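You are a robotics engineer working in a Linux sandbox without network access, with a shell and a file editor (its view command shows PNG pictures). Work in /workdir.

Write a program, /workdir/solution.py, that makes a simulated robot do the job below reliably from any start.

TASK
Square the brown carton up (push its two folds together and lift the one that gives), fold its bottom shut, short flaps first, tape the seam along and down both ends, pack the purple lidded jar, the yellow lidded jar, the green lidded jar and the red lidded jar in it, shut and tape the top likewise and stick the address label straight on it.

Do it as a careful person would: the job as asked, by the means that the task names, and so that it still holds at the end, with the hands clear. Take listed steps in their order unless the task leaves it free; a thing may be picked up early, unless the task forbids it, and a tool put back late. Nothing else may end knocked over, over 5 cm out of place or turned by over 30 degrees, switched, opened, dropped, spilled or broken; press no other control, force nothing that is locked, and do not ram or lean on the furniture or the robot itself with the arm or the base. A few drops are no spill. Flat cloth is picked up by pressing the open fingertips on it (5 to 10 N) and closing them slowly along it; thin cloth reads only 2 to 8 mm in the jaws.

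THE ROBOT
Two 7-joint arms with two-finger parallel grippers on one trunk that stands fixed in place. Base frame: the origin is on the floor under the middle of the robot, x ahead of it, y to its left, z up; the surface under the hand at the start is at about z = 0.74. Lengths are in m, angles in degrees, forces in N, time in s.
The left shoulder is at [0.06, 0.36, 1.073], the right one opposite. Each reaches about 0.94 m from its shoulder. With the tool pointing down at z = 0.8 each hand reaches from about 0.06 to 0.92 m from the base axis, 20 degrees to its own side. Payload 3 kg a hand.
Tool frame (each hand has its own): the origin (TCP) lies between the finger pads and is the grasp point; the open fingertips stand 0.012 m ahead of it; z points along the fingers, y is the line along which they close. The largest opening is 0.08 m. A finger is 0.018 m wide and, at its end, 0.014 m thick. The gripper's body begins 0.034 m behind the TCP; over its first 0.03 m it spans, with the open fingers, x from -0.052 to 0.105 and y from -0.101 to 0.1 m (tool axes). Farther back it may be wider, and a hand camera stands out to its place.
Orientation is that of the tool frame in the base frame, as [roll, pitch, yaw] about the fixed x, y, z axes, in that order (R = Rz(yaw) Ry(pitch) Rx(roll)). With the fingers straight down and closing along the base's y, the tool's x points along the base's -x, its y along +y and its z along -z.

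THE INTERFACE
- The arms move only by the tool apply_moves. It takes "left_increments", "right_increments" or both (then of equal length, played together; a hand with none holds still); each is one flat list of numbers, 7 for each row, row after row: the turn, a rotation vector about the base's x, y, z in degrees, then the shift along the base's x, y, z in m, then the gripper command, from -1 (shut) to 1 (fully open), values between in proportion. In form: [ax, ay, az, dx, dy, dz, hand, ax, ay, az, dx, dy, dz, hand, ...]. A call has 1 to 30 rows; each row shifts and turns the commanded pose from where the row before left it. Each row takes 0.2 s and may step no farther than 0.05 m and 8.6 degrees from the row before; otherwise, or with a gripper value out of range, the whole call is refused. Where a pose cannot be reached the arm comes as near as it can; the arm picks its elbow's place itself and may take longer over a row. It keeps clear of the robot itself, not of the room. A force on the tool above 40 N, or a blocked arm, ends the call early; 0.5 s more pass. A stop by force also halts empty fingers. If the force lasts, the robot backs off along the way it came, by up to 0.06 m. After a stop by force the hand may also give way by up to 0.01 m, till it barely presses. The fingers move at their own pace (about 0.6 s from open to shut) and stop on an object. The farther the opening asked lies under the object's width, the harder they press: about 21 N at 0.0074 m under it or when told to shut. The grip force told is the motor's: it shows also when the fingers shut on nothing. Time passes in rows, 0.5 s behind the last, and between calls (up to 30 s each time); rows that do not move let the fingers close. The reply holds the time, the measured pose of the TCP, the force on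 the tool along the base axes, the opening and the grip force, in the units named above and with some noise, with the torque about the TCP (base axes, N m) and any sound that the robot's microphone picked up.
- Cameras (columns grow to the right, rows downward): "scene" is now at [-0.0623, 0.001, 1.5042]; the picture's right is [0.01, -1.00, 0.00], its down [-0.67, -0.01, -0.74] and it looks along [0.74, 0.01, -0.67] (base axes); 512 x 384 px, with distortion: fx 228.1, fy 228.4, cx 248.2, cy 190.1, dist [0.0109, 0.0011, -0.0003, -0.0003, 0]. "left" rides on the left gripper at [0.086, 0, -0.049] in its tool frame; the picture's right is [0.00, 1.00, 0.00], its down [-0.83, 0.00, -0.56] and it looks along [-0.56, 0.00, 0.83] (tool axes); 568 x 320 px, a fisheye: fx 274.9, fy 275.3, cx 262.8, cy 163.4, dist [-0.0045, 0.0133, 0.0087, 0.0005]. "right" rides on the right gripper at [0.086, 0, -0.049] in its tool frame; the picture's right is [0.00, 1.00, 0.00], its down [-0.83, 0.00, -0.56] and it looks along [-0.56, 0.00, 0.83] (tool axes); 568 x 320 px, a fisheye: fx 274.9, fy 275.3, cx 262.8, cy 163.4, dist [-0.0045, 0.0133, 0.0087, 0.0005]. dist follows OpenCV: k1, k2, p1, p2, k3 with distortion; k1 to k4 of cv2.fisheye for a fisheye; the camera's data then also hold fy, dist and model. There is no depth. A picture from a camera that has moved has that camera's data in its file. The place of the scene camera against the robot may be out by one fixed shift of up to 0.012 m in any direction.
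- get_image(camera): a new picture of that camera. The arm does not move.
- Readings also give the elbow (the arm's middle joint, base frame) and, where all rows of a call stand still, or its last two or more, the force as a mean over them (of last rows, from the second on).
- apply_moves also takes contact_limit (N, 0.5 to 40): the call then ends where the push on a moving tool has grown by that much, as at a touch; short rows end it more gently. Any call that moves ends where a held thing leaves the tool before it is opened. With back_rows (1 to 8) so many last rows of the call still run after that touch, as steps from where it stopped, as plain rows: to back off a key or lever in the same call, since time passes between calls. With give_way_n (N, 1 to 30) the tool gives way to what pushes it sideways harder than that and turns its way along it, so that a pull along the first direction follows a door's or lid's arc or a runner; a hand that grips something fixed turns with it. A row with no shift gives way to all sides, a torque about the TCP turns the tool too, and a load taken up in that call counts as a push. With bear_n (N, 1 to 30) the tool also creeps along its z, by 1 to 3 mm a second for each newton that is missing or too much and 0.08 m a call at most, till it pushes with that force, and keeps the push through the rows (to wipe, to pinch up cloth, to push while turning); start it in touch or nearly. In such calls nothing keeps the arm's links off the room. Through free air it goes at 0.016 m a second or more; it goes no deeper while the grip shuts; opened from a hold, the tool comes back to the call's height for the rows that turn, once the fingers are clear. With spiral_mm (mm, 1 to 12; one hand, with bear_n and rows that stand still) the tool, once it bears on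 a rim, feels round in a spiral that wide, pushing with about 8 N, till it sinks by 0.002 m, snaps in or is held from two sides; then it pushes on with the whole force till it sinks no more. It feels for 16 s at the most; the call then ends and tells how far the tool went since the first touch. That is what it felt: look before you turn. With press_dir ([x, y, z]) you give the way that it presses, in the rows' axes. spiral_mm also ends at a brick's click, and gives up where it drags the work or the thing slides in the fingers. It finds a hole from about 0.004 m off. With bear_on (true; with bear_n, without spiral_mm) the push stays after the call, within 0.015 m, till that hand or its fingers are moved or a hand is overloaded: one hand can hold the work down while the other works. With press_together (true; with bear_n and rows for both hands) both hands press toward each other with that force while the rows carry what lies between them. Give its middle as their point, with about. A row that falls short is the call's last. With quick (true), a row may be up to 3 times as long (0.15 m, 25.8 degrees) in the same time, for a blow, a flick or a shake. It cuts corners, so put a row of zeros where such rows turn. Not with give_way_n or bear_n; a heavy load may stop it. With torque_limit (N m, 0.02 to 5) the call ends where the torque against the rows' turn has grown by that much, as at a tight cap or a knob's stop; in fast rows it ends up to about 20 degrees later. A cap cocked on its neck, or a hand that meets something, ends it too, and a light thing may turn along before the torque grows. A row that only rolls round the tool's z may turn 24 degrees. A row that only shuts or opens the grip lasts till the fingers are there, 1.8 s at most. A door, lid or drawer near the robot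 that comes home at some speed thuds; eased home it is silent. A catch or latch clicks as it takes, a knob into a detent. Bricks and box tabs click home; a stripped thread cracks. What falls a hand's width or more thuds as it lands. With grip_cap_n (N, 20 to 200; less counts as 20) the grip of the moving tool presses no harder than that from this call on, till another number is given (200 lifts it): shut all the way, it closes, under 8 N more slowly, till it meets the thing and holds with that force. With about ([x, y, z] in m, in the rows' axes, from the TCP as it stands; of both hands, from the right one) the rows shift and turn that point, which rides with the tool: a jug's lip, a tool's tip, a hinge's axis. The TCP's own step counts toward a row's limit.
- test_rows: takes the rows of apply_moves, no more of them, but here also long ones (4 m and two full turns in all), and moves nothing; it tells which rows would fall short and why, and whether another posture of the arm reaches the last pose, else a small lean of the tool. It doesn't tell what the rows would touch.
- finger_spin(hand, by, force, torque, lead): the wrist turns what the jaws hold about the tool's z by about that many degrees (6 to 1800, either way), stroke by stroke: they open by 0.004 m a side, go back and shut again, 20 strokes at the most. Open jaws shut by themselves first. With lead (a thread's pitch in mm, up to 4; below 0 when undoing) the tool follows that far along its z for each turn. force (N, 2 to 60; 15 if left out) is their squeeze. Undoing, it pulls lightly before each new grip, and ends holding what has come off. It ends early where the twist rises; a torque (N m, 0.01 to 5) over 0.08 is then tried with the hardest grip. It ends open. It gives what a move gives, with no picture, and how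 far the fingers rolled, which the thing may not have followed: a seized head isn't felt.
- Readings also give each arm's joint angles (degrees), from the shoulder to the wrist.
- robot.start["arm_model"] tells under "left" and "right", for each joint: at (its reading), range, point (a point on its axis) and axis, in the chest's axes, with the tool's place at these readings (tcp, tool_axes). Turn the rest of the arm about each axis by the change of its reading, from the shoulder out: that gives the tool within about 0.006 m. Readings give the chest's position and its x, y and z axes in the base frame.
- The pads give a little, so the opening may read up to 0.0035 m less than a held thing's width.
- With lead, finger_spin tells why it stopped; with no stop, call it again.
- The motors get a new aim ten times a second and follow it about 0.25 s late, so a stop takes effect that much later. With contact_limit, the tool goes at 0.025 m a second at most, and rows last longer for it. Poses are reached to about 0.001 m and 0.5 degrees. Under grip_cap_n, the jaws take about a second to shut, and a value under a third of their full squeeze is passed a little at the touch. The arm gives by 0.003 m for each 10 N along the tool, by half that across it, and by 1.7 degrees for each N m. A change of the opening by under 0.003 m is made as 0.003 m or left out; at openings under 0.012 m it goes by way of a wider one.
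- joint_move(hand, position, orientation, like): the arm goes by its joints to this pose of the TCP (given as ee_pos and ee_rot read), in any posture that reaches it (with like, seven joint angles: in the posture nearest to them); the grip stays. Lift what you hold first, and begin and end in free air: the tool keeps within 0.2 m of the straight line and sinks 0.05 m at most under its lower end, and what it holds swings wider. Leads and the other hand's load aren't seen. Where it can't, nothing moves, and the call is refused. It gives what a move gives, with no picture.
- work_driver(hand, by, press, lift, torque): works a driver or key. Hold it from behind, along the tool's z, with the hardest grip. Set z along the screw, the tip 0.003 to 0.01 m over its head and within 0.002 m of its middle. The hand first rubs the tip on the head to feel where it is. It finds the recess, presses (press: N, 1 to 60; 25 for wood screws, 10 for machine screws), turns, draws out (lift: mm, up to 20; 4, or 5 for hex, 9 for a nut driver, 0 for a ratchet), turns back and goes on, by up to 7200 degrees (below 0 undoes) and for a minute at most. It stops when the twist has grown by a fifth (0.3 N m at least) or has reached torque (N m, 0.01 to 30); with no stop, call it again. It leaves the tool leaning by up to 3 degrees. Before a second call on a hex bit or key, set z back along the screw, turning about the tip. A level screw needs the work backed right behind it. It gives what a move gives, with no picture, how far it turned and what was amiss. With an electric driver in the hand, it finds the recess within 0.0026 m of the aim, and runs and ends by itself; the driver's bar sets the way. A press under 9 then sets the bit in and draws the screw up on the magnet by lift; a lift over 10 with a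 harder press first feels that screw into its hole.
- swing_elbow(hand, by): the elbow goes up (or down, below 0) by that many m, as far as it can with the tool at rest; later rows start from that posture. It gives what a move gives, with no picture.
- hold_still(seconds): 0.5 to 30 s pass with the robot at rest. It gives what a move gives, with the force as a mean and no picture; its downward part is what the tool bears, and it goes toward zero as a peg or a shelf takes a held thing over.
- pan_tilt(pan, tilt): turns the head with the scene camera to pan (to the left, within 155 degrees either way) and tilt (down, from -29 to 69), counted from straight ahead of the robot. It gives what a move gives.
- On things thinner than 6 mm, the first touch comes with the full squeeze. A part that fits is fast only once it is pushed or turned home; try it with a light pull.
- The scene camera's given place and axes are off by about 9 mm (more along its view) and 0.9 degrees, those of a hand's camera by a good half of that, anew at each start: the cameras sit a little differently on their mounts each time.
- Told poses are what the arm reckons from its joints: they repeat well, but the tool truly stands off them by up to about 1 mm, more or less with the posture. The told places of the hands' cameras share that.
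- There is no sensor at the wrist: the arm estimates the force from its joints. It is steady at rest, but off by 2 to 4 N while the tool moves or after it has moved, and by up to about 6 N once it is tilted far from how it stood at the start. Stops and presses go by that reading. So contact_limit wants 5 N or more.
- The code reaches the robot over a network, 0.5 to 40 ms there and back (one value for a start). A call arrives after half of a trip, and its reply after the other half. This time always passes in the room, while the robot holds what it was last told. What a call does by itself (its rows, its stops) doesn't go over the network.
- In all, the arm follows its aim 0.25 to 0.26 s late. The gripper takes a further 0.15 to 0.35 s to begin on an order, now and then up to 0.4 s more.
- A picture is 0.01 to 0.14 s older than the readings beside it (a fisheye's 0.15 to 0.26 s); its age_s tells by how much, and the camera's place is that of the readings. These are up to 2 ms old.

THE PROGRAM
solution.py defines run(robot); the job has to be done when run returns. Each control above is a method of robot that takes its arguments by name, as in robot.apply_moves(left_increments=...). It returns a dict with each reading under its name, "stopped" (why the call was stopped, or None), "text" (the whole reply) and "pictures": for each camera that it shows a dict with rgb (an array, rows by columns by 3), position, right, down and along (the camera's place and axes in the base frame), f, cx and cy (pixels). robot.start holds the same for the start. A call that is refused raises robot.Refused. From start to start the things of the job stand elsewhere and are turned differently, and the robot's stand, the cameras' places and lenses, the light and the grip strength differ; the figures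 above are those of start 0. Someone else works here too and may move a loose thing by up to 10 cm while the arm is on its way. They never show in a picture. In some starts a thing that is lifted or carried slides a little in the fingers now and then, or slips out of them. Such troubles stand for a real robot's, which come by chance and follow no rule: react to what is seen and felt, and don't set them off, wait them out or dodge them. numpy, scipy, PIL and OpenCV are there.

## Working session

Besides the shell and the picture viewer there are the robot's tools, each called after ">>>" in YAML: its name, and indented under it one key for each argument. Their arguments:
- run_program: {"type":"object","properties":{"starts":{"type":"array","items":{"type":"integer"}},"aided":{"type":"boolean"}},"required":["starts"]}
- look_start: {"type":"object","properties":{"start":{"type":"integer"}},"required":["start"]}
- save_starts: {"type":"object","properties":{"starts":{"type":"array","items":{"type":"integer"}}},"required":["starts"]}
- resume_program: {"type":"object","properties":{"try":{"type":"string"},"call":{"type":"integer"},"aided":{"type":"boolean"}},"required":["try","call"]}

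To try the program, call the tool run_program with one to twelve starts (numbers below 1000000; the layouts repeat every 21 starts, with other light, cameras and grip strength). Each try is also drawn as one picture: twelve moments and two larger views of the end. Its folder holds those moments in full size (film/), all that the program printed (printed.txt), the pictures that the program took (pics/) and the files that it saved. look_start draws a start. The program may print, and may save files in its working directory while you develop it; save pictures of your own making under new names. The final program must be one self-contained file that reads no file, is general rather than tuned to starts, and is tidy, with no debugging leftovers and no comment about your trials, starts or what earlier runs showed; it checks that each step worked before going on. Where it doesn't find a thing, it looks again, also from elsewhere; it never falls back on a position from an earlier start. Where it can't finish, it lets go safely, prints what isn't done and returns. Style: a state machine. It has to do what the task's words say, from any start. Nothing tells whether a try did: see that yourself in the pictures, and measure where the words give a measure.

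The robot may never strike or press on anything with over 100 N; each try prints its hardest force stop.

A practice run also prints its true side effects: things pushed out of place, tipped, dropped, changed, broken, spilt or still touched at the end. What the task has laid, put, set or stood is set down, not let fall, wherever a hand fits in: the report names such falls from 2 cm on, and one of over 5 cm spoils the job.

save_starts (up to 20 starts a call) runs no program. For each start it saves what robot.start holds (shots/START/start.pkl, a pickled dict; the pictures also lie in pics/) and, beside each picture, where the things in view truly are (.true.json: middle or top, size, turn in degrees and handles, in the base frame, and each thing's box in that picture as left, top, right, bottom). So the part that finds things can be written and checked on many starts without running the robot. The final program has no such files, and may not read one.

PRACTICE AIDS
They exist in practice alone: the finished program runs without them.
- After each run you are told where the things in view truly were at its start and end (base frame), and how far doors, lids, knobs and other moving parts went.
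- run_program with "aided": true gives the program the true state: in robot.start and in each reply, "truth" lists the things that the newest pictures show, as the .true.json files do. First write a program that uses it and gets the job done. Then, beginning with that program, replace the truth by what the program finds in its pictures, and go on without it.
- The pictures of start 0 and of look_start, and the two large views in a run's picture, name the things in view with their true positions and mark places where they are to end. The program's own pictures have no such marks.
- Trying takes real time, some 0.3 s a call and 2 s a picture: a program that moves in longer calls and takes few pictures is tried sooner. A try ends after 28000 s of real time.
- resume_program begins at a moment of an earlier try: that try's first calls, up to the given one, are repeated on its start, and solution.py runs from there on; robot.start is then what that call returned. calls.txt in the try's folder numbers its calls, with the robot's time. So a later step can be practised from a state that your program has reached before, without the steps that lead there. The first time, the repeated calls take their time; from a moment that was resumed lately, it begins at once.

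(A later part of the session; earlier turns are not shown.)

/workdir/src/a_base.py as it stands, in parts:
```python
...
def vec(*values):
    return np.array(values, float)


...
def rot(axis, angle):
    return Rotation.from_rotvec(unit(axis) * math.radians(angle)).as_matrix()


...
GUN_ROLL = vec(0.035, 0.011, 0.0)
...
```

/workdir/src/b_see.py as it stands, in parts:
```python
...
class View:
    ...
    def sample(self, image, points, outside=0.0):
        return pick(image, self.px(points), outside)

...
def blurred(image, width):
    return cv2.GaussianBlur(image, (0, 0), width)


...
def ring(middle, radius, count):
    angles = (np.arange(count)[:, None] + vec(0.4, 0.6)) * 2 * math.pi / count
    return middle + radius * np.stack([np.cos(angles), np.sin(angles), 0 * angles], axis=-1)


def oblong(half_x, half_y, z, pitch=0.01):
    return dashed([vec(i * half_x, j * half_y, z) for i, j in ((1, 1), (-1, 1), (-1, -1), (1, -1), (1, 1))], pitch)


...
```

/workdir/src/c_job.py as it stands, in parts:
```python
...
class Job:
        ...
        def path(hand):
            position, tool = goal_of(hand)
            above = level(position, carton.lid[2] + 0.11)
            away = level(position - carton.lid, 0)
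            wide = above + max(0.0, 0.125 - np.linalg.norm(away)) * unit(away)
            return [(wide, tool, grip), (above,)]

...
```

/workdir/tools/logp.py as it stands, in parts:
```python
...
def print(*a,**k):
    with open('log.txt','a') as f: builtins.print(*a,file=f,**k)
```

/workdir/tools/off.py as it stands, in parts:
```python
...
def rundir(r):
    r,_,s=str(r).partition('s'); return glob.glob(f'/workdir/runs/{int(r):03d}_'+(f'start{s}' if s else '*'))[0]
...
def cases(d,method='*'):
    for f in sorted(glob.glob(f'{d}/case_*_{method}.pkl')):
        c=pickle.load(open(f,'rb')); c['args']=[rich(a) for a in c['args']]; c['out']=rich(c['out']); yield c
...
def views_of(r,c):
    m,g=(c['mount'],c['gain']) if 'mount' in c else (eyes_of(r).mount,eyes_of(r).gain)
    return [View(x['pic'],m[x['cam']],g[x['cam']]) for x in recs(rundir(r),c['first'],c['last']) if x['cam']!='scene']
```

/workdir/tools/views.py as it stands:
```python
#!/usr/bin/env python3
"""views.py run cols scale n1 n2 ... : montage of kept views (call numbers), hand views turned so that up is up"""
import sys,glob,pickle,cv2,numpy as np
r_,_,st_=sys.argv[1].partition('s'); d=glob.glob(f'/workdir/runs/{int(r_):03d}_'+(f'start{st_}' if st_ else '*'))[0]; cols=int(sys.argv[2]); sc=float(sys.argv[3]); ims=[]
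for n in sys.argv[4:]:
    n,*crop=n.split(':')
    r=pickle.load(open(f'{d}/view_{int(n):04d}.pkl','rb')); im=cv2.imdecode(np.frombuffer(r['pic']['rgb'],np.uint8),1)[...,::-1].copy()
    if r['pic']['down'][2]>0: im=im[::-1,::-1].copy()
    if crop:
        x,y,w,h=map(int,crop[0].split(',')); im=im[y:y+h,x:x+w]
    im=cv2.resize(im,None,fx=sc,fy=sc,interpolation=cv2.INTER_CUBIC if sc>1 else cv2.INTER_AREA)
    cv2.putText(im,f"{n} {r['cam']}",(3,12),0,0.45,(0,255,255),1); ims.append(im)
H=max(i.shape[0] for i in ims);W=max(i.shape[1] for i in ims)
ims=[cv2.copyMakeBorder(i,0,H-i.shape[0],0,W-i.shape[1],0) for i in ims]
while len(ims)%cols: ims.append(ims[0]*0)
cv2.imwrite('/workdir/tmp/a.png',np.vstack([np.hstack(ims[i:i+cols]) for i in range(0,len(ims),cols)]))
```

```bash
cd /workdir; L=runs/060_start10/log.txt; n=$(grep -n "SETBACK" $L | cut -d: -f1); sed -n "$((n-36)),$((n+75))p" $L | cut -c1-210
```

```text
386 t730 press_down:1090 |L [582,-72,859] F[-3.0,5.6,26.0] g78.3
387 t731 press_down:1090 |L [582,-72,859] F[-3.8,6.6,29.6] g78.3
== take_gun (after call 387)
388 t732 find:840 |R [600,-419,1002] F[1.2,-0.4,-0.8] g79.6
   GUN [748,-444] yaw 18.7 score [[0.67]] 
391 t735 take_gun:1116 |R [709,-474,869] F[0.2,-0.6,-0.2] g49.7
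   GUN [748,-443] yaw 18.1 score [[0.72]] ERR [0.0,-0.5,-0.9]
394 t738 take_gun:1121 |R [709,-474,818] F[1.7,-0.4,-0.8] g49.7
395 t740 take_gun:1122 |R [708,-474,768] F[1.4,0.0,0.0] g49.7
396 t743 take_gun:1124 |R [709,-474,768] F[2.2,-0.3,-1.9] g22.0
397 t746 take_gun:1130 |R [709,-474,1018] F[1.1,-0.3,-6.0] g22.0
== tape_far_end (after call 397)
398 t751 tape_far_end:1146 |R [652,-319,1123] F[0.8,-3.3,-3.7] g22.0
399 t754 tape_far_end:1147 |R [817,-94,983] F[0.1,-2.1,-4.1] g22.0
400 t756 roll:1140 |R [804,-94,984] F[6.8,-2.9,-4.3] g22.9 T[0.0,-0.86,-0.17] >> heard: rip
401 t758 roll:1140 |R [803,-93,1034] F[4.2,-3.6,1.0] g24.8 >> heard: rip, rip
402 t761 roll:1140 |R [775,-89,1066] F[0.4,-2.6,-4.7] g22.0
== tape_seam (after call 402)
403 t764 roll:1140 |R [776,-89,1046] F[0.7,-3.8,6.1] g22.0 T[0.12,0.63,-0.32]
404 t767 roll:1140 |R [708,-80,1047] F[1.3,-2.6,6.8] g22.0 T[0.17,0.54,-0.36] >> heard: rip, rip
405 t768 tape_seam:1166 |L [581,-70,863] F[-0.2,2.0,0.0] g79.7
406 t772 tape_seam:1167 |L [667,-25,871] F[-0.5,2.4,0.3] g49.7 NEAR [hands l.box-body 14]
407 t773 press_down:1090 |L [666,-25,864] F[-2.1,0.7,1.0] g49.7
408 t774 press_down:1090 |L [667,-25,860] F[-4.6,1.9,10.2] g49.7
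409 t775 press_down:1090 |L [667,-25,860] F[-8.7,3.4,24.7] g49.7
410 t782 roll:1140 |R [535,-60,1046] F[2.6,-4.0,10.0] g22.0 >> heard: rip, rip, rip, rip, rip
411 t783 roll:1140 |R [493,-54,1040] F[2.2,-4.0,5.0] g22.0 T[0.25,-0.52,-0.2] >> heard: rip
== tape_near_end (after call 411)
412 t789 roll:1140 |R [355,-38,913] F[-3.9,-3.3,3.6] g22.1 q[-8,9,39,165,143,78,-80] T[-0.01,-0.74,-0.17]
413 t790 roll:1140 |R [356,-38,913] F[-11.0,-1.5,5.7] g22.1 q[-8,9,39,165,142,78,-80] T[0.01,-0.94,-0.31]
414 t791 roll:1140 |R [357,-38,913] F[-13.1,-2.8,5.0] g22.1 q[-8,9,39,165,142,77,-80] T[0.07,-0.87,-0.4]
415 t792 roll:1140 |R [356,-37,902] F[-18.9,-0.8,7.7] g23.0 q[-8,13,37,164,140,78,-82] T[0.11,-0.84,-0.08]
416 t793 roll:1140 |R [357,-38,890] F[-17.9,-0.3,6.6] g24.1 q[-8,16,36,162,138,78,-85] T[0.18,-0.88,-0.04]
417 t794 roll:1140 |R [355,-37,879] F[-20.2,-0.8,6.7] g25.6 T[0.11,-0.92,0.14]
418 t795 roll:1140 |R [355,-37,868] F[-22.5,0.1,6.7] g26.8 T[0.09,-1.01,0.15]
419 t801 roll:1140 |R [446,-50,1102] F[1.5,-3.5,-4.4] g22.7
SETBACK tape_near_end the tape has not parted
   TRUTH carton[643,-149,792]y174t90 purple[604,-105,779]y170t0 yellow[611,-40,779]y15t0 green[676,-113,779]y-177t0 red[684,-50,779]y-8t0 label[852,-276,815]y-87t0 gun[480,-56,1064]y-9t89
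== recover (after call 422)
== return_gun (after call 422)
423 t803 return_gun:1197 |R [603,-319,1121] F[0.6,-3.2,-4.0] g22.0 >> heard: snap
424 t809 return_gun:1198 |R [710,-474,795] F[1.3,-0.9,-5.8] g22.0
425 t810 return_gun:1199 |R [710,-474,767] F[2.0,0.0,-2.4] g22.0 T[-0.17,0.55,-0.23]
426 t812 return_gun:1200 |R [710,-473,766] F[1.9,0.3,-1.8] g50.0
427 t813 return_gun:1202 |R [710,-474,846] F[0.6,-1.3,-1.7] g50.0
428 t815 find:840 |R [602,-419,1000] F[0.7,-0.3,-1.1] g79.9
   GUN [751,-442] yaw 18.0 score [[0.67]] ERR [0.4,-0.7,0.0]
== take_stock (after call 430)
431 t821 find:840 |L [621,15,988] F[0.3,0.0,1.0] g79.7 |R [605,-162,984] F[1.3,-1.7,-0.1] g79.9
   CARTON None score [[0.3],[0.3]] 
435 t830 find:840 |L [627,65,1069] F[1.2,0.2,1.1] g79.7 |R [599,-212,1065] F[1.0,0.5,-0.1] g79.9
   CARTON [647,-77] yaw -5.8 skew 1.8 [48,46,64,62] score [[0.35]] ERR [-0.2,-0.0,0.2]
== hold_shut (after call 438)
439 t836 hold_shut:1097 |L [584,-72,933] F[-0.6,1.1,0.6] g79.7 |R [603,-419,1000] F[0.5,-1.3,-0.8] g79.9
440 t839 hold_shut:1099 |L [585,-72,869] F[1.2,0.1,1.8] g79.7
441 t840 press_down:1090 |L [585,-73,860] F[2.1,0.6,1.2] g79.7
442 t841 press_down:1090 |L [585,-72,859] F[-1.2,4.9,14.1] g79.7
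443 t842 press_down:1090 |L [585,-72,859] F[-2.9,7.0,21.4] g79.7
== take_gun (after call 443)
444 t842 find:840 |R [603,-419,1000] F[1.5,-1.0,-1.0] g79.9
   GUN [751,-442] yaw 17.9 score [[0.67]] ERR [0.5,-0.8,-0.1]
447 t846 take_gun:1116 |R [714,-472,866] F[1.2,0.1,-2.4] g50.0
   GUN [751,-442] yaw 17.7 score [[0.71]] ERR [-0.0,-0.7,-0.3]
450 t848 take_gun:1121 |R [714,-472,816] F[0.8,-0.3,-3.2] g50.0
451 t851 take_gun:1122 |R [713,-471,766] F[0.7,-1.2,-0.9] g50.0
452 t852 take_gun:1124 |R [713,-472,766] F[-0.2,-0.9,-0.1] g22.0
453 t856 take_gun:1130 |R [713,-471,1015] F[1.2,-0.5,-6.2] g22.0
== tape_far_end (after call 453)
454 t860 tape_far_end:1146 |R [653,-319,1120] F[-0.2,-2.4,-4.3] g22.0
455 t864 tape_far_end:1147 |R [821,-89,980] F[0.3,-3.3,-2.9] g22.0
456 t865 roll:1140 |R [809,-90,981] F[7.2,-3.1,-3.2] g22.9 T[-0.03,-0.8,-0.16] >> heard: rip
457 t868 roll:1140 |R [808,-88,1033] F[6.2,-2.8,1.4] g24.8 >> heard: rip, rip
458 t871 roll:1140 |R [780,-85,1064] F[0.3,-2.9,-3.9] g22.0
== tape_seam (after call 458)
459 t873 roll:1140 |R [780,-85,1045] F[2.1,-2.5,5.7] g22.0
460 t877 roll:1140 |R [714,-78,1045] F[3.1,-2.7,8.5] g22.0 >> heard: rip, rip
461 t878 tape_seam:1166 |L [585,-72,868] F[0.5,2.2,-0.2] g79.7
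462 t882 tape_seam:1167 |L [669,-25,872] F[-0.8,0.5,0.6] g49.7 NEAR [hands l.box-body 13]
463 t883 press_down:1090 |L [669,-25,863] F[0.1,0.9,2.0] g49.7
464 t884 press_down:1090 |L [670,-25,860] F[-1.7,0.4,10.0] g49.7 T[0.57,0.0,0.07]
465 t885 press_down:1090 |L [670,-25,859] F[-6.4,2.3,25.5] g49.7 T[0.58,0.12,0.09]
466 t892 roll:1140 |R [539,-60,1044] F[3.6,-3.7,9.5] g22.0 >> heard: rip, rip, rip, rip, rip
467 t894 roll:1140 |R [497,-56,1038] F[2.7,-3.7,6.1] g22.0 T[0.05,-0.53,-0.29] >> heard: rip
== tape_near_end (after call 467)
468 t899 roll:1140 |R [358,-42,908] F[1.1,-3.2,-4.8] g22.1 q[-12,10,41,164,140,76,-78]
469 t900 roll:1140 |R [360,-42,907] F[-3.1,-1.6,-4.7] g22.1 q[-12,10,40,164,139,76,-77] T[0.32,0.76,-0.11] >> heard: rip
470 t901 roll:1140 |R [361,-43,906] F[-7.7,-2.2,-4.1] g22.1 q[-12,10,40,164,138,76,-77] T[0.29,1.03,-0.15]
471 t901 roll:1140 |R [362,-43,906] F[-10.1,-2.2,-3.7] g22.1 q[-12,10,40,164,138,75,-76] T[0.36,1.08,-0.13]
472 t903 roll:1140 |R [364,-43,896] F[-9.9,-1.7,-3.1] g22.3 q[-12,14,39,162,137,75,-79] T[0.1,1.27,-0.14] >> heard: rip
473 t904 roll:1140 |R [364,-43,885] F[-8.7,-2.6,-4.1] g22.3 T[0.29,1.03,-0.2] >> heard: rip
474 t905 roll:1140 |R [364,-43,873] F[-8.2,-3.0,-3.9] g22.3 T[0.22,1.03,-0.03] >> heard: snap, rip
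475 t906 roll:1140 |R [364,-43,862] F[-9.5,-2.6,-2.6] g22.3 T[0.17,0.94,-0.19]
476 t911 roll:1140 |R [448,-51,1099] F[0.6,-2.4,-5.2] g22.3 >> heard: snap
477 t912 tape_near_end:1188 |L [670,-25,868] F[-0.5,0.5,-0.7] g49.7
478 t914 tape_near_end:1189 |L [660,81,989] F[-0.7,0.6,-0.5] g49.7
== return_gun (after call 478)
479 t916 return_gun:1197 |R [602,-318,1119] F[0.7,-3.2,-4.0] g22.0
480 t922 return_gun:1198 |R [713,-471,793] F[2.1,-1.4,-6.0] g22.0 T[-0.13,0.56,-0.14]
481 t924 return_gun:1199 |R [713,-471,766] F[3.0,-0.3,-1.3] g22.0
482 t926 return_gun:1200 |R [713,-470,764] F[2.3,-0.9,-2.0] g50.0
483 t926 return_gun:1202 |R [713,-471,843] F[2.2,-0.6,-2.4] g50.0
484 t929 find:840 |R [603,-418,998] F[1.2,-0.8,-0.7] g79.9
   GUN [755,-440] yaw 17.5 score [[0.69]] ERR [0.1,-0.7,-0.5]
== take_stock (after call 486)
487 t934 find:840 |L [623,14,988] F[0.3,1.3,0.6] g79.7 |R [610,-161,982] F[1.6,-2.2,-0.8] g79.9
   CARTON [648,-77] yaw -5.6 skew 1.6 [90,90,90,90] score [[0.44]] ERR [-0.3,0.2,0.1]
== check_tape (after call 490)
   TAPED 1.0 score [0.56] 
491 t939 check_tape:1211 |L [510,-35,948] F[0.7,2.6,0.7] g79.7 |R [777,-118,941] F[0.4,-0.6,-1.6] g79.9
   TAPED 1.0 score [0.97] 
   TAPED 1.0 score [0.67] 
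== take_stock (after call 494)
```

```bash
cd /workdir; python3 tools/views.py 60s10 3 0.9 420 421 422 433 434 437 489 490 493; cp tmp/a.png tmp/b.png; python3 tools/views.py 60s7 2 1.2 445 448 530 535
```

```text
(no output)
```

View /workdir/tmp/b.png

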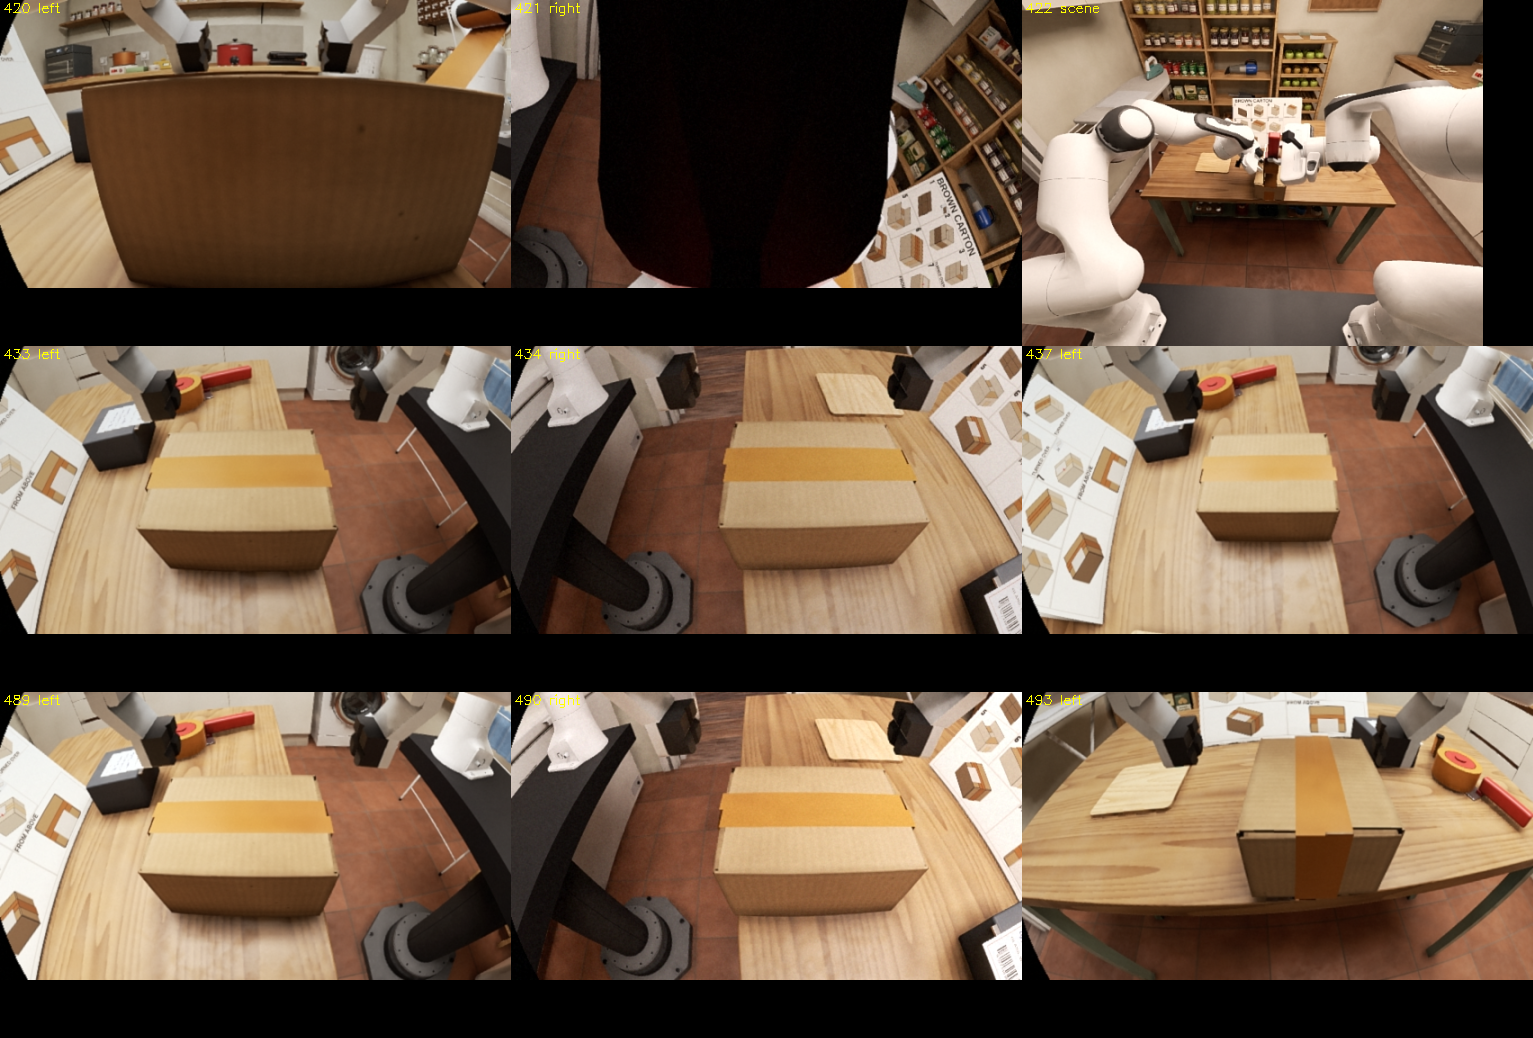

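View /workdir/tmp/a.png

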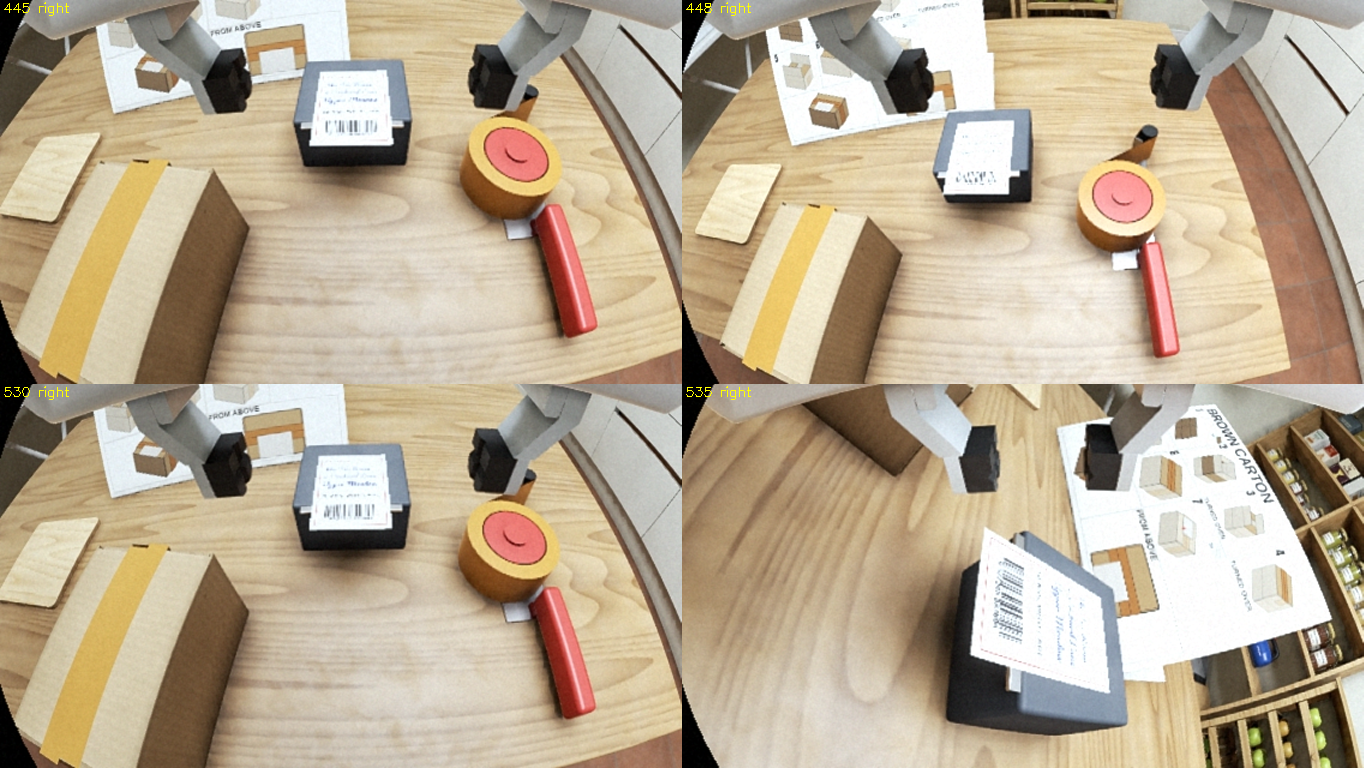

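```bash
cd /workdir; cat > tmp/v13.py <<'E'
import sys; sys.path.insert(0,'/workdir/tools')
import off; from off import *
def hsv(c): return cv2.cvtColor(np.float32(c)[None,None]/255,cv2.COLOR_RGB2HSV)[0,0]
for r in ['59s5']+[f'60s{k}' for k in range(6,14)]:
    out=r+' '; seen=set()
    for m in ('label','jar','gun'):
      for c in cases(rundir(r),m):
        v=views_of(r,c)[0]; T=c['things']
        if m=='label': key='label'; P=vec(*T['address label']['centre'])+oblong(0.04,0.025,0,0.02)[:,0] if 'address label' in T else None
        elif m=='jar':
            key=c['args'][0]+('in' if len(c['args'])>3 else '')
            P=None if c['out'] is None or len(c['args'])>3 else ring(c['out'],0.015,8)[:,0]
        else:
            key='gun'; P=None if c['out'] is None else ring(c['out'][0]+rot(Z,c['out'][1])@GUN_ROLL+0.795*Z,0.027,8)[:,0]
        if P is None or key in seen: continue
        seen.add(key); col=np.median(v.sample(blurred(v.rgb.astype(np.float32),1),P),axis=0)
        a,b=hsv(col),hsv(col*v.gain); out+=f"{key[:3]} {a[0]:3.0f},{a[1]:.2f}>{b[0]:3.0f},{b[1]:.2f} | "
    print(out)
E
python3 tmp/v13.py
```

```text
59s5 lab  26,0.05> 25,0.06 | pur 294,0.55>298,0.54 | yel  57,0.42> 53,0.44 | gre 127,0.43>123,0.42 | red   5,0.65>  5,0.66 | gun   6,0.63>  6,0.63 | 
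60s6 lab 214,0.00> 32,0.17 | pur 290,0.55>302,0.53 | yel  60,0.37> 54,0.44 | gre 131,0.42>121,0.40 | red   4,0.63>  5,0.67 | gun   4,0.58>  7,0.65 | 
60s7 lab 201,0.06> 36,0.23 | pur 287,0.54>307,0.51 | yel  53,0.30> 45,0.42 | gre 136,0.41>117,0.38 | red   3,0.58>  7,0.65 | gun   3,0.47> 10,0.62 | 
60s8 lab  40,0.01> 19,0.07 | pur 291,0.57>296,0.56 | yel  53,0.48> 51,0.50 | gre 128,0.45>124,0.44 | red   4,0.70>  4,0.71 | gun   5,0.63>  5,0.65 | 
60s9 lab 321,0.01> 28,0.10 | pur 295,0.55>303,0.55 | yel  55,0.40> 51,0.44 | gre 126,0.42>120,0.40 | red   5,0.66>  5,0.69 | gun   6,0.59>  7,0.63 | 
60s10 lab   5,0.03> 34,0.15 | pur 298,0.53>306,0.54 | yel  54,0.32> 49,0.37 | gre 124,0.38>116,0.39 | red   5,0.63>  6,0.65 | gun   6,0.58>  9,0.63 | 
60s11 lab 252,0.01> 30,0.11 | pur 296,0.54>301,0.53 | yel  50,0.40> 49,0.42 | gre 125,0.40>121,0.39 | red   5,0.65>  5,0.66 | gun   5,0.59>  7,0.64 | 
60s12 lab 215,0.04> 27,0.12 | pur 290,0.59>300,0.56 | yel  50,0.43> 48,0.48 | gre 131,0.41>122,0.40 | red   3,0.64>  5,0.67 | gun   4,0.56>  7,0.63 | 
60s13 lab 223,0.04> 14,0.07 | pur 308,0.57>301,0.56 | yel  47,0.48> 49,0.44 | gre 114,0.41>120,0.39 | red   6,0.68>  5,0.65 | gun   6,0.59>  7,0.63 | 
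```

```bash
cd /workdir; L=runs/060_start12/log.txt; n=$(grep -n "SETBACK" $L | cut -d: -f1); sed -n "$((n-12)),$((n+36))p" $L | cut -c1-200; for s in 6 7 8 9 10 11 13; do echo $s; grep "square_up:" runs/060_start$s/log.txt | sed -n '3,12p' | sed 's/.*|L \[[^]]*\] F/L/; s/ g[^|]*|R \[[^]]*\] F/R/; s/ g.*//' | tr '\n' ' '; echo; done
```

```text
26 t29 draw_near:904 |L [600,250,971] F[-0.5,-1.0,0.5] g80.1 |R [725,-76,776] F[0.5,-0.3,0.8] g80.1
   PEEK [([0.736, 0.008, 0.742], -91.0)]
28 t30 draw_near:905 |R [726,-76,764] F[-1.1,-0.1,10.5] g79.9
   PEEK [([0.736, 0.008, 0.742], -91.0)]
30 t33 draw_near:906 |R [606,-84,764] F[2.8,1.8,9.8] g80.1
== size_up (after call 30)
31 t36 find:840 |L [572,70,970] F[1.9,2.0,2.3] g80.1 |R [573,-189,970] F[0.5,0.8,-0.4] g80.1
   FLAT [614,0] yaw 0.1 angle 2 score [[0.52]] ERR [-0.2,0.0,0.1]
== square_up (after call 34)
35 t41 square_up:922 |L [614,124,800] F[0.2,0.6,1.9] g0.0 |R [616,-265,800] F[-0.4,1.4,0.7] g0.0
36 t42 square_up:924 |L [614,120,762] F[0.3,2.7,1.8] g0.0 |R [615,-260,762] F[-0.3,0.3,-0.1] g0.0
37 t43 square_up:925 |L [614,120,752] F[-1.0,-0.3,-0.3] g0.0 |R [616,-259,752] F[-1.9,0.5,3.3] g0.0 STOP stopped in row 3 (right hand): the force on the tool passed its limit at 40 N (the readings are
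SETBACK square_up stopped in row 3 (right hand): the force on the tool passed its limit at 40 N (the readings are from after the stop); the commanded pose is now the measured one
   TRUTH purple[780,314,782]y-116t0 yellow[752,229,782]y-98t0 green[862,288,782]y-103t0 red[834,202,782]y-120t0 label[840,-289,815]y-95t0 gun[745,-425,769]y10t0 carton[614,0,742]y-90t0
== recover (after call 40)
41 t45 withdraw:799 |L [614,120,752] F[-1.0,-0.1,-0.5] g12.1 |R [616,-259,752] F[-0.8,0.5,0.4] g12.1
42 t48 withdraw:805 |L [614,120,1050] F[0.9,1.4,1.1] g12.1
43 t52 withdraw:805 |R [616,-260,1049] F[-0.2,-0.3,-0.8] g12.1
44 t54 withdraw:807 |L [520,300,1050] F[-0.4,2.3,0.7] g12.1
45 t55 withdraw:807 |R [520,-300,1050] F[0.2,0.3,0.1] g12.1
== size_up (after call 45)
46 t59 find:840 |L [574,70,970] F[2.3,1.0,0.9] g80.1 |R [574,-190,970] F[-0.4,0.5,1.0] g80.1
   FLAT [614,0] yaw 0.3 angle 2 score [[0.52]] ERR [0.4,0.2,0.3]
== square_up (after call 49)
50 t63 square_up:922 |L [614,126,801] F[0.0,0.8,3.5] g0.0 |R [616,-265,800] F[-0.1,-0.1,0.5] g0.0
51 t64 square_up:924 |L [614,121,762] F[0.4,-0.9,1.5] g0.0 |R [616,-259,761] F[-0.4,0.1,0.2] g0.0
52 t65 square_up:925 |L [613,121,752] F[-2.9,1.9,3.7] g0.0 |R [616,-260,752] F[-0.3,-0.9,2.6] g0.0
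53 t66 square_up:928 |L [613,111,752] F[-1.6,3.1,4.7] g0.0 |R [616,-249,752] F[0.0,-2.6,1.4] g0.0
54 t67 square_up:928 |L [613,109,752] F[-3.2,10.7,6.0] g0.0 |R [616,-246,752] F[-1.1,-7.1,2.9] g0.0
55 t68 square_up:928 |L [614,109,752] F[-4.3,21.1,7.9] g0.0 |R [616,-246,752] F[0.6,-16.0,3.2] g0.0
56 t69 square_up:928 |L [614,109,752] F[-5.7,25.3,7.8] g0.0 |R [616,-246,752] F[-0.8,-21.7,3.4] g0.0
57 t70 square_up:928 |L [614,109,752] F[-5.7,28.9,8.8] g0.0 |R [616,-246,752] F[-1.0,-23.8,4.0] g0.0
58 t71 square_up:934 |L [614,109,752] F[-5.9,29.0,8.8] g0.0 |R [616,-245,762] F[-0.1,-23.3,1.5] g0.0
59 t72 square_up:934 |L [614,109,752] F[-6.6,29.4,9.5] g0.0 |R [616,-243,777] F[-0.5,-24.1,3.4] g0.0
60 t73 square_up:934 |L [614,109,752] F[-4.8,23.4,7.5] g0.0 |R [617,-238,796] F[-0.5,-19.2,4.6] g0.0
61 t75 square_up:934 |L [614,111,755] F[-2.0,13.3,2.0] g0.0 |R [617,-228,818] F[-0.4,-11.8,3.3] g0.0
62 t77 square_up:934 |L [614,112,756] F[-3.8,8.6,6.5] g0.0 |R [616,-211,842] F[0.3,-6.7,2.8] g0.0
63 t78 square_up:934 |L [614,114,757] F[-2.3,9.8,4.6] g0.0 T[-0.69,-0.08,-0.09] |R [616,-190,861] F[-0.4,-10.7,2.2] g0.0 NEAR [table l.body 8]
64 t82 square_up:935 |L [614,114,757] F[0.0,8.7,3.6] g0.0 T[-0.63,-0.11,-0.13] |R [616,-190,862] F[-0.4,-10.3,2.5] g0.0
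65 t84 square_up:936 |R [616,-240,799] F[-0.2,-1.4,1.2] g0.0
66 t85 square_up:937 |L [614,131,766] F[1.2,1.2,-0.2] g0.0 |R [616,-269,800] F[-0.3,-0.7,-0.4] g0.0 NEAR [table l.body 7]
== size_up (after call 66)
67 t89 find:840 |L [574,70,969] F[0.8,1.3,0.3] g80.1 |R [575,-191,968] F[-0.2,-0.4,0.3] g80.1
   FLAT [614,0] yaw 0.5 angle 24 score [[0.44]] ERR [-0.1,0.1,0.5]
== crease (after call 70)
71 t94 crease:948 |L [450,100,919] F[0.6,1.6,2.3] g16.7 |R [566,-281,949] F[-0.6,0.6,-0.8] g80.1
72 t97 crease:949 |L [448,-16,772] F[3.4,1.1,4.0] g16.7
73 t98 crease:950 |L [468,-16,742] F[1.8,0.6,1.6] g16.7
74 t99 crease:951 |L [508,-15,742] F[2.1,2.1,2.7] g16.7
6
L[-0.1,0.9,4.1]R[-2.0,0.2,-0.1] L[0.1,2.5,3.9]R[-1.7,-3.8,1.2] L[-0.8,10.6,5.4]R[-2.3,-10.0,1.8] L[-2.0,19.5,7.4]R[-3.3,-19.0,2.8] L[-2.9,23.6,8.1]R[-3.8,-23.0,3.1] L[-3.8,27.8,9.0]R[-4.2,-27.1,3.5] L[-3.7,27.8,9.2]R[-0.5,-25.9,-1.3] L[-3.8,27.9,9.0]R[-0.8,-26.2,1.1] L[-2.4,21.9,7.6]R[-1.2,-21.3,3.2] L[0.1,12.6,2.2]R[0.1,-13.6,3.6] 
7
L[-1.3,2.1,4.4]R[-0.2,1.6,2.6] L[0.0,3.5,3.3]R[0.1,-3.5,3.0] L[0.0,9.9,4.8]R[-1.0,-8.8,2.7] L[0.4,19.0,5.4]R[-2.0,-19.7,3.9] L[-0.3,23.1,6.0]R[-2.1,-23.5,4.2] L[-0.7,25.3,6.4]R[-2.2,-25.5,4.4] L[-1.3,27.7,7.3]R[-2.4,-27.4,4.4] L[-1.2,27.3,6.8]R[1.1,-26.3,0.6] L[-1.5,27.9,6.9]R[1.3,-26.3,2.2] L[-0.3,23.7,6.1]R[0.8,-22.5,4.9] 
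8
L[0.4,0.0,2.0]R[-2.1,0.7,2.6] L[0.0,2.0,2.0]R[-3.2,-4.6,4.2] L[-1.7,9.5,4.1]R[-3.9,-11.3,3.9] L[-4.0,17.8,5.9]R[-4.4,-19.5,4.0] L[-5.3,23.9,7.5]R[-2.4,-25.6,3.9] L[-5.9,25.9,7.7]R[-2.5,-28.1,4.6] L[-5.4,25.8,7.1]R[-2.6,-27.0,0.4] L[-5.5,26.1,7.5]R[-1.2,-26.7,3.7] L[-4.5,20.0,5.9]R[-3.2,-21.7,4.8] L[2.4,8.2,1.0]R[-1.3,-14.6,4.6] 
9
L[1.5,-1.7,3.0]R[0.5,0.2,2.9] L[0.2,3.2,5.7]R[-0.2,-5.3,5.7] L[0.7,7.5,4.3]R[-1.0,-10.8,6.5] L[-2.5,17.9,6.6]R[-1.0,-21.1,6.9] L[-4.2,22.1,7.8]R[-1.0,-25.5,7.3] L[-3.1,25.7,8.2]R[-1.4,-27.8,7.8] L[-3.1,26.1,7.8]R[-0.1,-28.5,1.3] L[-2.8,26.1,7.8]R[0.1,-29.0,3.4] L[-1.0,20.3,6.7]R[1.1,-23.7,5.7] L[-0.9,10.3,2.5]R[0.0,-15.0,4.3] 
10
L[-0.3,1.0,3.8]R[0.8,-0.3,1.1] L[0.3,5.3,3.7]R[1.2,-1.5,-1.9] L[0.3,13.1,4.7]R[-0.2,-9.6,2.0] L[-1.6,21.2,6.3]R[-0.9,-18.0,2.1] L[-2.9,25.2,7.7]R[-0.6,-21.7,2.1] L[-3.6,27.3,8.5]R[1.2,-23.8,1.8] L[-4.6,29.3,8.7]R[-0.8,-25.8,2.3] L[-4.4,29.4,8.7]R[1.3,-24.6,-0.3] L[-4.2,29.6,8.7]R[0.4,-26.6,1.8] L[-2.4,23.6,7.5]R[0.9,-19.5,4.7] 
11
L[-1.2,2.1,1.8]R[-1.2,-1.5,2.2] L[0.5,4.0,0.2]R[-0.6,-2.1,1.1] L[-1.3,11.4,2.0]R[-1.6,-10.6,3.4] L[-3.1,20.2,3.7]R[-2.1,-17.8,4.2] L[-4.4,26.2,5.3]R[-0.2,-23.3,4.1] L[-2.8,27.9,5.4]R[-0.4,-25.7,4.2] L[-2.6,28.0,5.0]R[0.7,-24.6,-0.1] L[-2.5,28.2,5.0]R[0.6,-26.0,2.9] L[-1.1,22.3,3.3]R[-0.5,-22.1,4.3] L[1.2,13.2,2.5]R[0.0,-15.3,4.0] 
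13
L[-1.7,1.7,3.3]R[1.1,-2.0,3.7] L[-1.3,6.4,6.2]R[0.8,-3.9,5.5] L[-2.1,11.9,6.6]R[0.9,-9.8,5.2] L[-3.6,19.9,7.5]R[0.1,-19.1,5.9] L[-2.5,23.9,7.7]R[0.1,-23.8,5.8] L[-3.6,28.0,9.1]R[-0.3,-25.8,6.7] L[-3.7,28.0,8.5]R[0.5,-26.0,2.1] L[-3.2,28.1,8.7]R[-0.6,-29.2,4.4] L[-1.7,22.4,7.2]R[0.1,-21.5,6.5] L[0.1,12.3,1.1]R[0.0,-11.3,5.5] 
```

```bash
cd /workdir; for s in 8 9 11; do L=runs/060_start$s/log.txt; n=$(grep -n "SETBACK" $L | cut -d: -f1); sed -n "$((n-7)),$((n+4))p" $L | cut -c1-170; done; grep -h -B3 "left the tool" runs/0[345]*/log.txt | cut -c1-200
```

```text
   JAR red [848,223,814] score [[0.86,0.74]] ERR [-2.0,-1.4,0.0]
310 t591 take_jar:1283 |L [848,222,877] F[1.5,-1.1,1.7] g67.6
   JAR red [850,222,814] score [[0.68,0.37]] ERR [0.0,-1.7,0.0]
313 t593 take_jar:1290 |L [851,221,843] F[-0.3,-1.5,0.6] g67.6
314 t595 take_jar:1291 |L [850,220,817] F[0.1,-0.9,2.3] g67.6
315 t597 take_jar:1293 |L [850,221,818] F[-0.6,-0.8,2.0] g50.2
316 t598 take_jar:1297 |L [851,221,847] F[1.8,-2.4,1.4] g28.1 STOP stopped in row 3 (left hand): the held thing left the tool; the commanded pose is now the measured one
SETBACK take_jar stopped in row 3 (left hand): the held thing left the tool; the commanded pose is now the measured one
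   TRUTH carton[640,-151,792]y173t90 purple[603,-105,779]y172t0 yellow[611,-43,779]y16t0 green[676,-113,779]y-176t0 red[849,222,782]y-100t0 label[836,-275,815]y-99t0 gun[
== recover (after call 319)
320 t600 withdraw:799 |L [851,221,847] F[1.9,-1.7,1.9] g39.9 |R [550,-333,1001] F[-2.2,-0.4,1.4] g80.2
321 t603 withdraw:805 |L [847,222,1050] F[0.7,-1.7,2.5] g39.9
   JAR yellow [763,221,814] score [[0.87,0.64]] ERR [-0.1,-0.8,0.0]
277 t519 take_jar:1283 |L [764,223,875] F[0.8,-1.0,0.8] g68.0
   JAR yellow [763,221,814] score [[0.88,0.33]] ERR [-0.2,-0.5,0.0]
280 t522 take_jar:1290 |L [763,223,840] F[1.0,-2.2,0.8] g68.0
281 t523 take_jar:1291 |L [763,223,816] F[1.2,-1.2,0.7] g68.0
282 t525 take_jar:1293 |L [763,223,816] F[0.5,-4.0,2.6] g50.2
283 t526 take_jar:1297 |L [763,223,845] F[0.7,-1.5,0.0] g39.9 STOP stopped in row 3 (left hand): the held thing left the tool; the commanded pose is now the measured one
SETBACK take_jar stopped in row 3 (left hand): the held thing left the tool; the commanded pose is now the measured one
   TRUTH carton[643,-150,792]y172t90 purple[605,-103,779]y171t0 yellow[765,224,782]y-76t0 green[846,315,782]y-83t0 red[849,225,782]y-100t0 label[818,-289,815]y-99t0
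== recover (after call 286)
287 t528 withdraw:799 |L [763,223,845] F[0.7,-1.5,0.1] g51.8 |R [551,-331,1001] F[0.0,-0.3,0.6] g79.9
288 t531 withdraw:805 |L [763,223,1050] F[1.0,-1.3,-0.2] g51.8
   JAR yellow [757,196,814] score [[0.86,0.64]] ERR [0.3,1.2,0.0]
263 t502 take_jar:1283 |L [757,196,875] F[0.7,0.1,-0.9] g67.8
   JAR yellow [757,196,814] score [[0.89,0.33]] ERR [0.5,0.9,0.0]
266 t504 take_jar:1290 |L [757,197,840] F[0.1,1.0,0.0] g67.8
267 t506 take_jar:1291 |L [757,196,815] F[0.7,0.6,-0.1] g67.8
268 t508 take_jar:1293 |L [757,196,815] F[0.3,-0.3,-0.4] g49.8
269 t509 take_jar:1297 |L [757,196,845] F[0.6,1.4,-0.8] g33.6 STOP stopped in row 3 (left hand): the held thing left the tool; the commanded pose is now the measured one
SETBACK take_jar stopped in row 3 (left hand): the held thing left the tool; the commanded pose is now the measured one
   TRUTH carton[638,-153,792]y173t90 purple[598,-105,779]y170t0 yellow[757,197,782]y-81t0 green[846,282,782]y-87t0 red[843,192,782]y-104t0 label[822,-276,815]y-92t0
== recover (after call 272)
273 t511 withdraw:799 |L [757,196,845] F[0.6,1.5,-0.8] g45.8 |R [549,-330,1001] F[0.6,-0.9,0.6] g79.5
274 t514 withdraw:805 |L [757,196,1050] F[2.7,-0.6,-1.6] g45.8
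== tape (after call 124)
125 t208 tape:848 |R [706,-450,1035] F[1.2,-1.5,0.4] g0.0 >> heard: thud STOP stopped in row 5 (right hand): the held thing left the tool; the commanded pose is now the measured one
SETBACK tape stopped in row 5 (right hand): the held thing left the tool; the commanded pose is now the measured one
--
150 t253 tape_far_end:581 |R [820,-97,1047] F[-0.2,1.3,-7.3] g22.0
151 t255 roll:574 |R [806,-98,1048] F[5.0,-0.7,-7.0] g24.0 T[0.21,-0.91,-0.02]
152 t257 roll:574 |R [807,-98,1096] F[5.3,-0.3,-7.3] g26.6 T[0.17,-0.98,-0.24] >> heard: rip, rip
153 t260 roll:574 |R [803,-97,1130] F[0.7,2.6,-2.3] g0.0 >> heard: snap, thud STOP stopped in row 10 (right hand): the held thing left the tool; the commanded pose is now the measured one
SETBACK tape_far_end stopped in row 10 (right hand): the held thing left the tool; the commanded pose is now the measured one
--
   SEEN purple lidded jar [0.748, 0.287, 0.782] -85.0 0
255 t432 take_jar:702 |L [747,287,815] F[0.8,-1.1,-0.9] g67.9
256 t433 take_jar:703 |L [747,287,815] F[0.7,-1.2,-1.0] g49.7
257 t434 take_jar:704 |L [747,287,844] F[0.7,-0.7,0.6] g39.5 STOP stopped in row 3 (left hand): the held thing left the tool; the commanded pose is now the measured one
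SETBACK take_jar stopped in row 3 (left hand): the held thing left the tool; the commanded pose is now the measured one
--
    ~~~~~~~^^^^^^^^^^^^^^^^^^^^^^^^^^^^^^^^^^^^
  File "solution.py", line 141, in go
    raise Setback(reply["stopped"] or f"the {short[0]} hand fell short of its aim")
<run_path>.Setback: stopped in row 3 (left hand): the held thing left the tool; the commanded pose is now the measured one
```

```bash
cd /workdir; ls tmp/*.png exp | head -50; python3 tools/views.py 60s7 2 4 535:330,90,130,140 445:170,0,130,70; for s in 6 7 8 9 10 11 12 13; do echo -n "$s: "; grep -h "GUN\|JAR.*814" runs/060_start$s/log.txt | awk '{print $1=="GUN"?"G" $2 $4:substr($2,1,1) $3}' | uniq | tr '\n' ' '; echo; done
```

```text
tmp/a.png
tmp/b.png
tmp/c.png
tmp/m0.png
tmp/m1.png

exp:
e1.py
e10.py
e11.py
e12.py
e13.py
e14.py
e15.py
e16.py
e17.py
e18.py
e19.py
e2.py
e20.py
e21.py
e22.py
e23.py
e3.py
e4.py
e5.py
e6.py
e7.py
e8.py
e9.py
ends.py
f1.py
l1.py
t1.py
t2.py
t3.py
t4.py
t5.py
t6.py
tl.py
6: G[763,-464]16.4 G[762,-464]15.9 G[765,-467]16.0 p[778,288,814] p[779,288,814] y[774,199,814] y[774,198,814] g[863,284,814] g[865,284,814] r[859,195,814] r[860,194,814] G[765,-468]16.2 G[765,-467]15.2 G[769,-466]15.2 
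7: G[741,-461]1.8 G[741,-462]3.1 G[743,-459]1.3 p[762,286,814] p[762,287,814] y[758,196,814] y[758,197,814] g[847,282,814] g[848,283,814] r[844,193,814] G[742,-459]1.2 G[743,-460]2.3 G[747,-462]0.9 
8: G[758,-448]14.3 G[758,-448]13.9 G[762,-447]13.3 p[760,308,814] p[760,309,814] y[763,219,814] y[764,219,814] g[845,311,814] g[847,312,814] r[848,223,814] r[850,222,814] r[848,221,814] r[849,221,814] G[762,-447]13.3 G[761,-447]13.1 G[766,-447]12.5 
9: G[745,-426]8.2 G[745,-426]9.3 G[756,-421]7.5 p[760,311,814] p[760,312,814] y[763,221,814] y[765,223,814] g[845,314,814] g[846,314,814] r[848,224,814] r[849,225,814] G[756,-421]7.8 G[756,-421]8.4 G[763,-419]7.7 
10: G[746,-448]19.2 G[746,-449]18.9 G[748,-444]18.5 p[771,285,814] p[772,286,814] y[769,196,814] g[856,283,814] g[857,283,814] r[854,194,814] r[855,193,814] G[748,-444]18.7 G[748,-443]18.1 G[751,-442]18.0 G[751,-442]17.9 G[751,-442]17.7 G[755,-440]17.5 
11: G[755,-463]0.3 G[755,-464]1.6 G[759,-462]-0.3 p[760,286,814] p[761,286,814] y[757,196,814] y[757,198,814] y[758,198,814] g[846,283,814] g[847,283,814] r[842,193,814] r[844,193,814] G[759,-462]-0.3 G[759,-462]0.9 G[764,-458]-0.9 
12: G[746,-425]8.6 G[745,-425]9.4 G[749,-428]8.1 p[780,314,814] p[781,314,814] y[752,229,814] y[753,229,814] g[861,288,814] g[862,288,814] r[834,203,814] r[835,202,814] G[749,-428]8.0 G[749,-428]8.9 G[753,-426]7.5 
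13: G[745,-426]8.4 G[745,-426]9.3 G[748,-424]7.9 p[765,314,814] p[765,315,814] y[738,229,814] g[845,289,814] g[847,289,814] r[819,205,814] r[820,204,814] G[749,-424]8.2 G[748,-425]8.8 G[754,-426]7.5 
```

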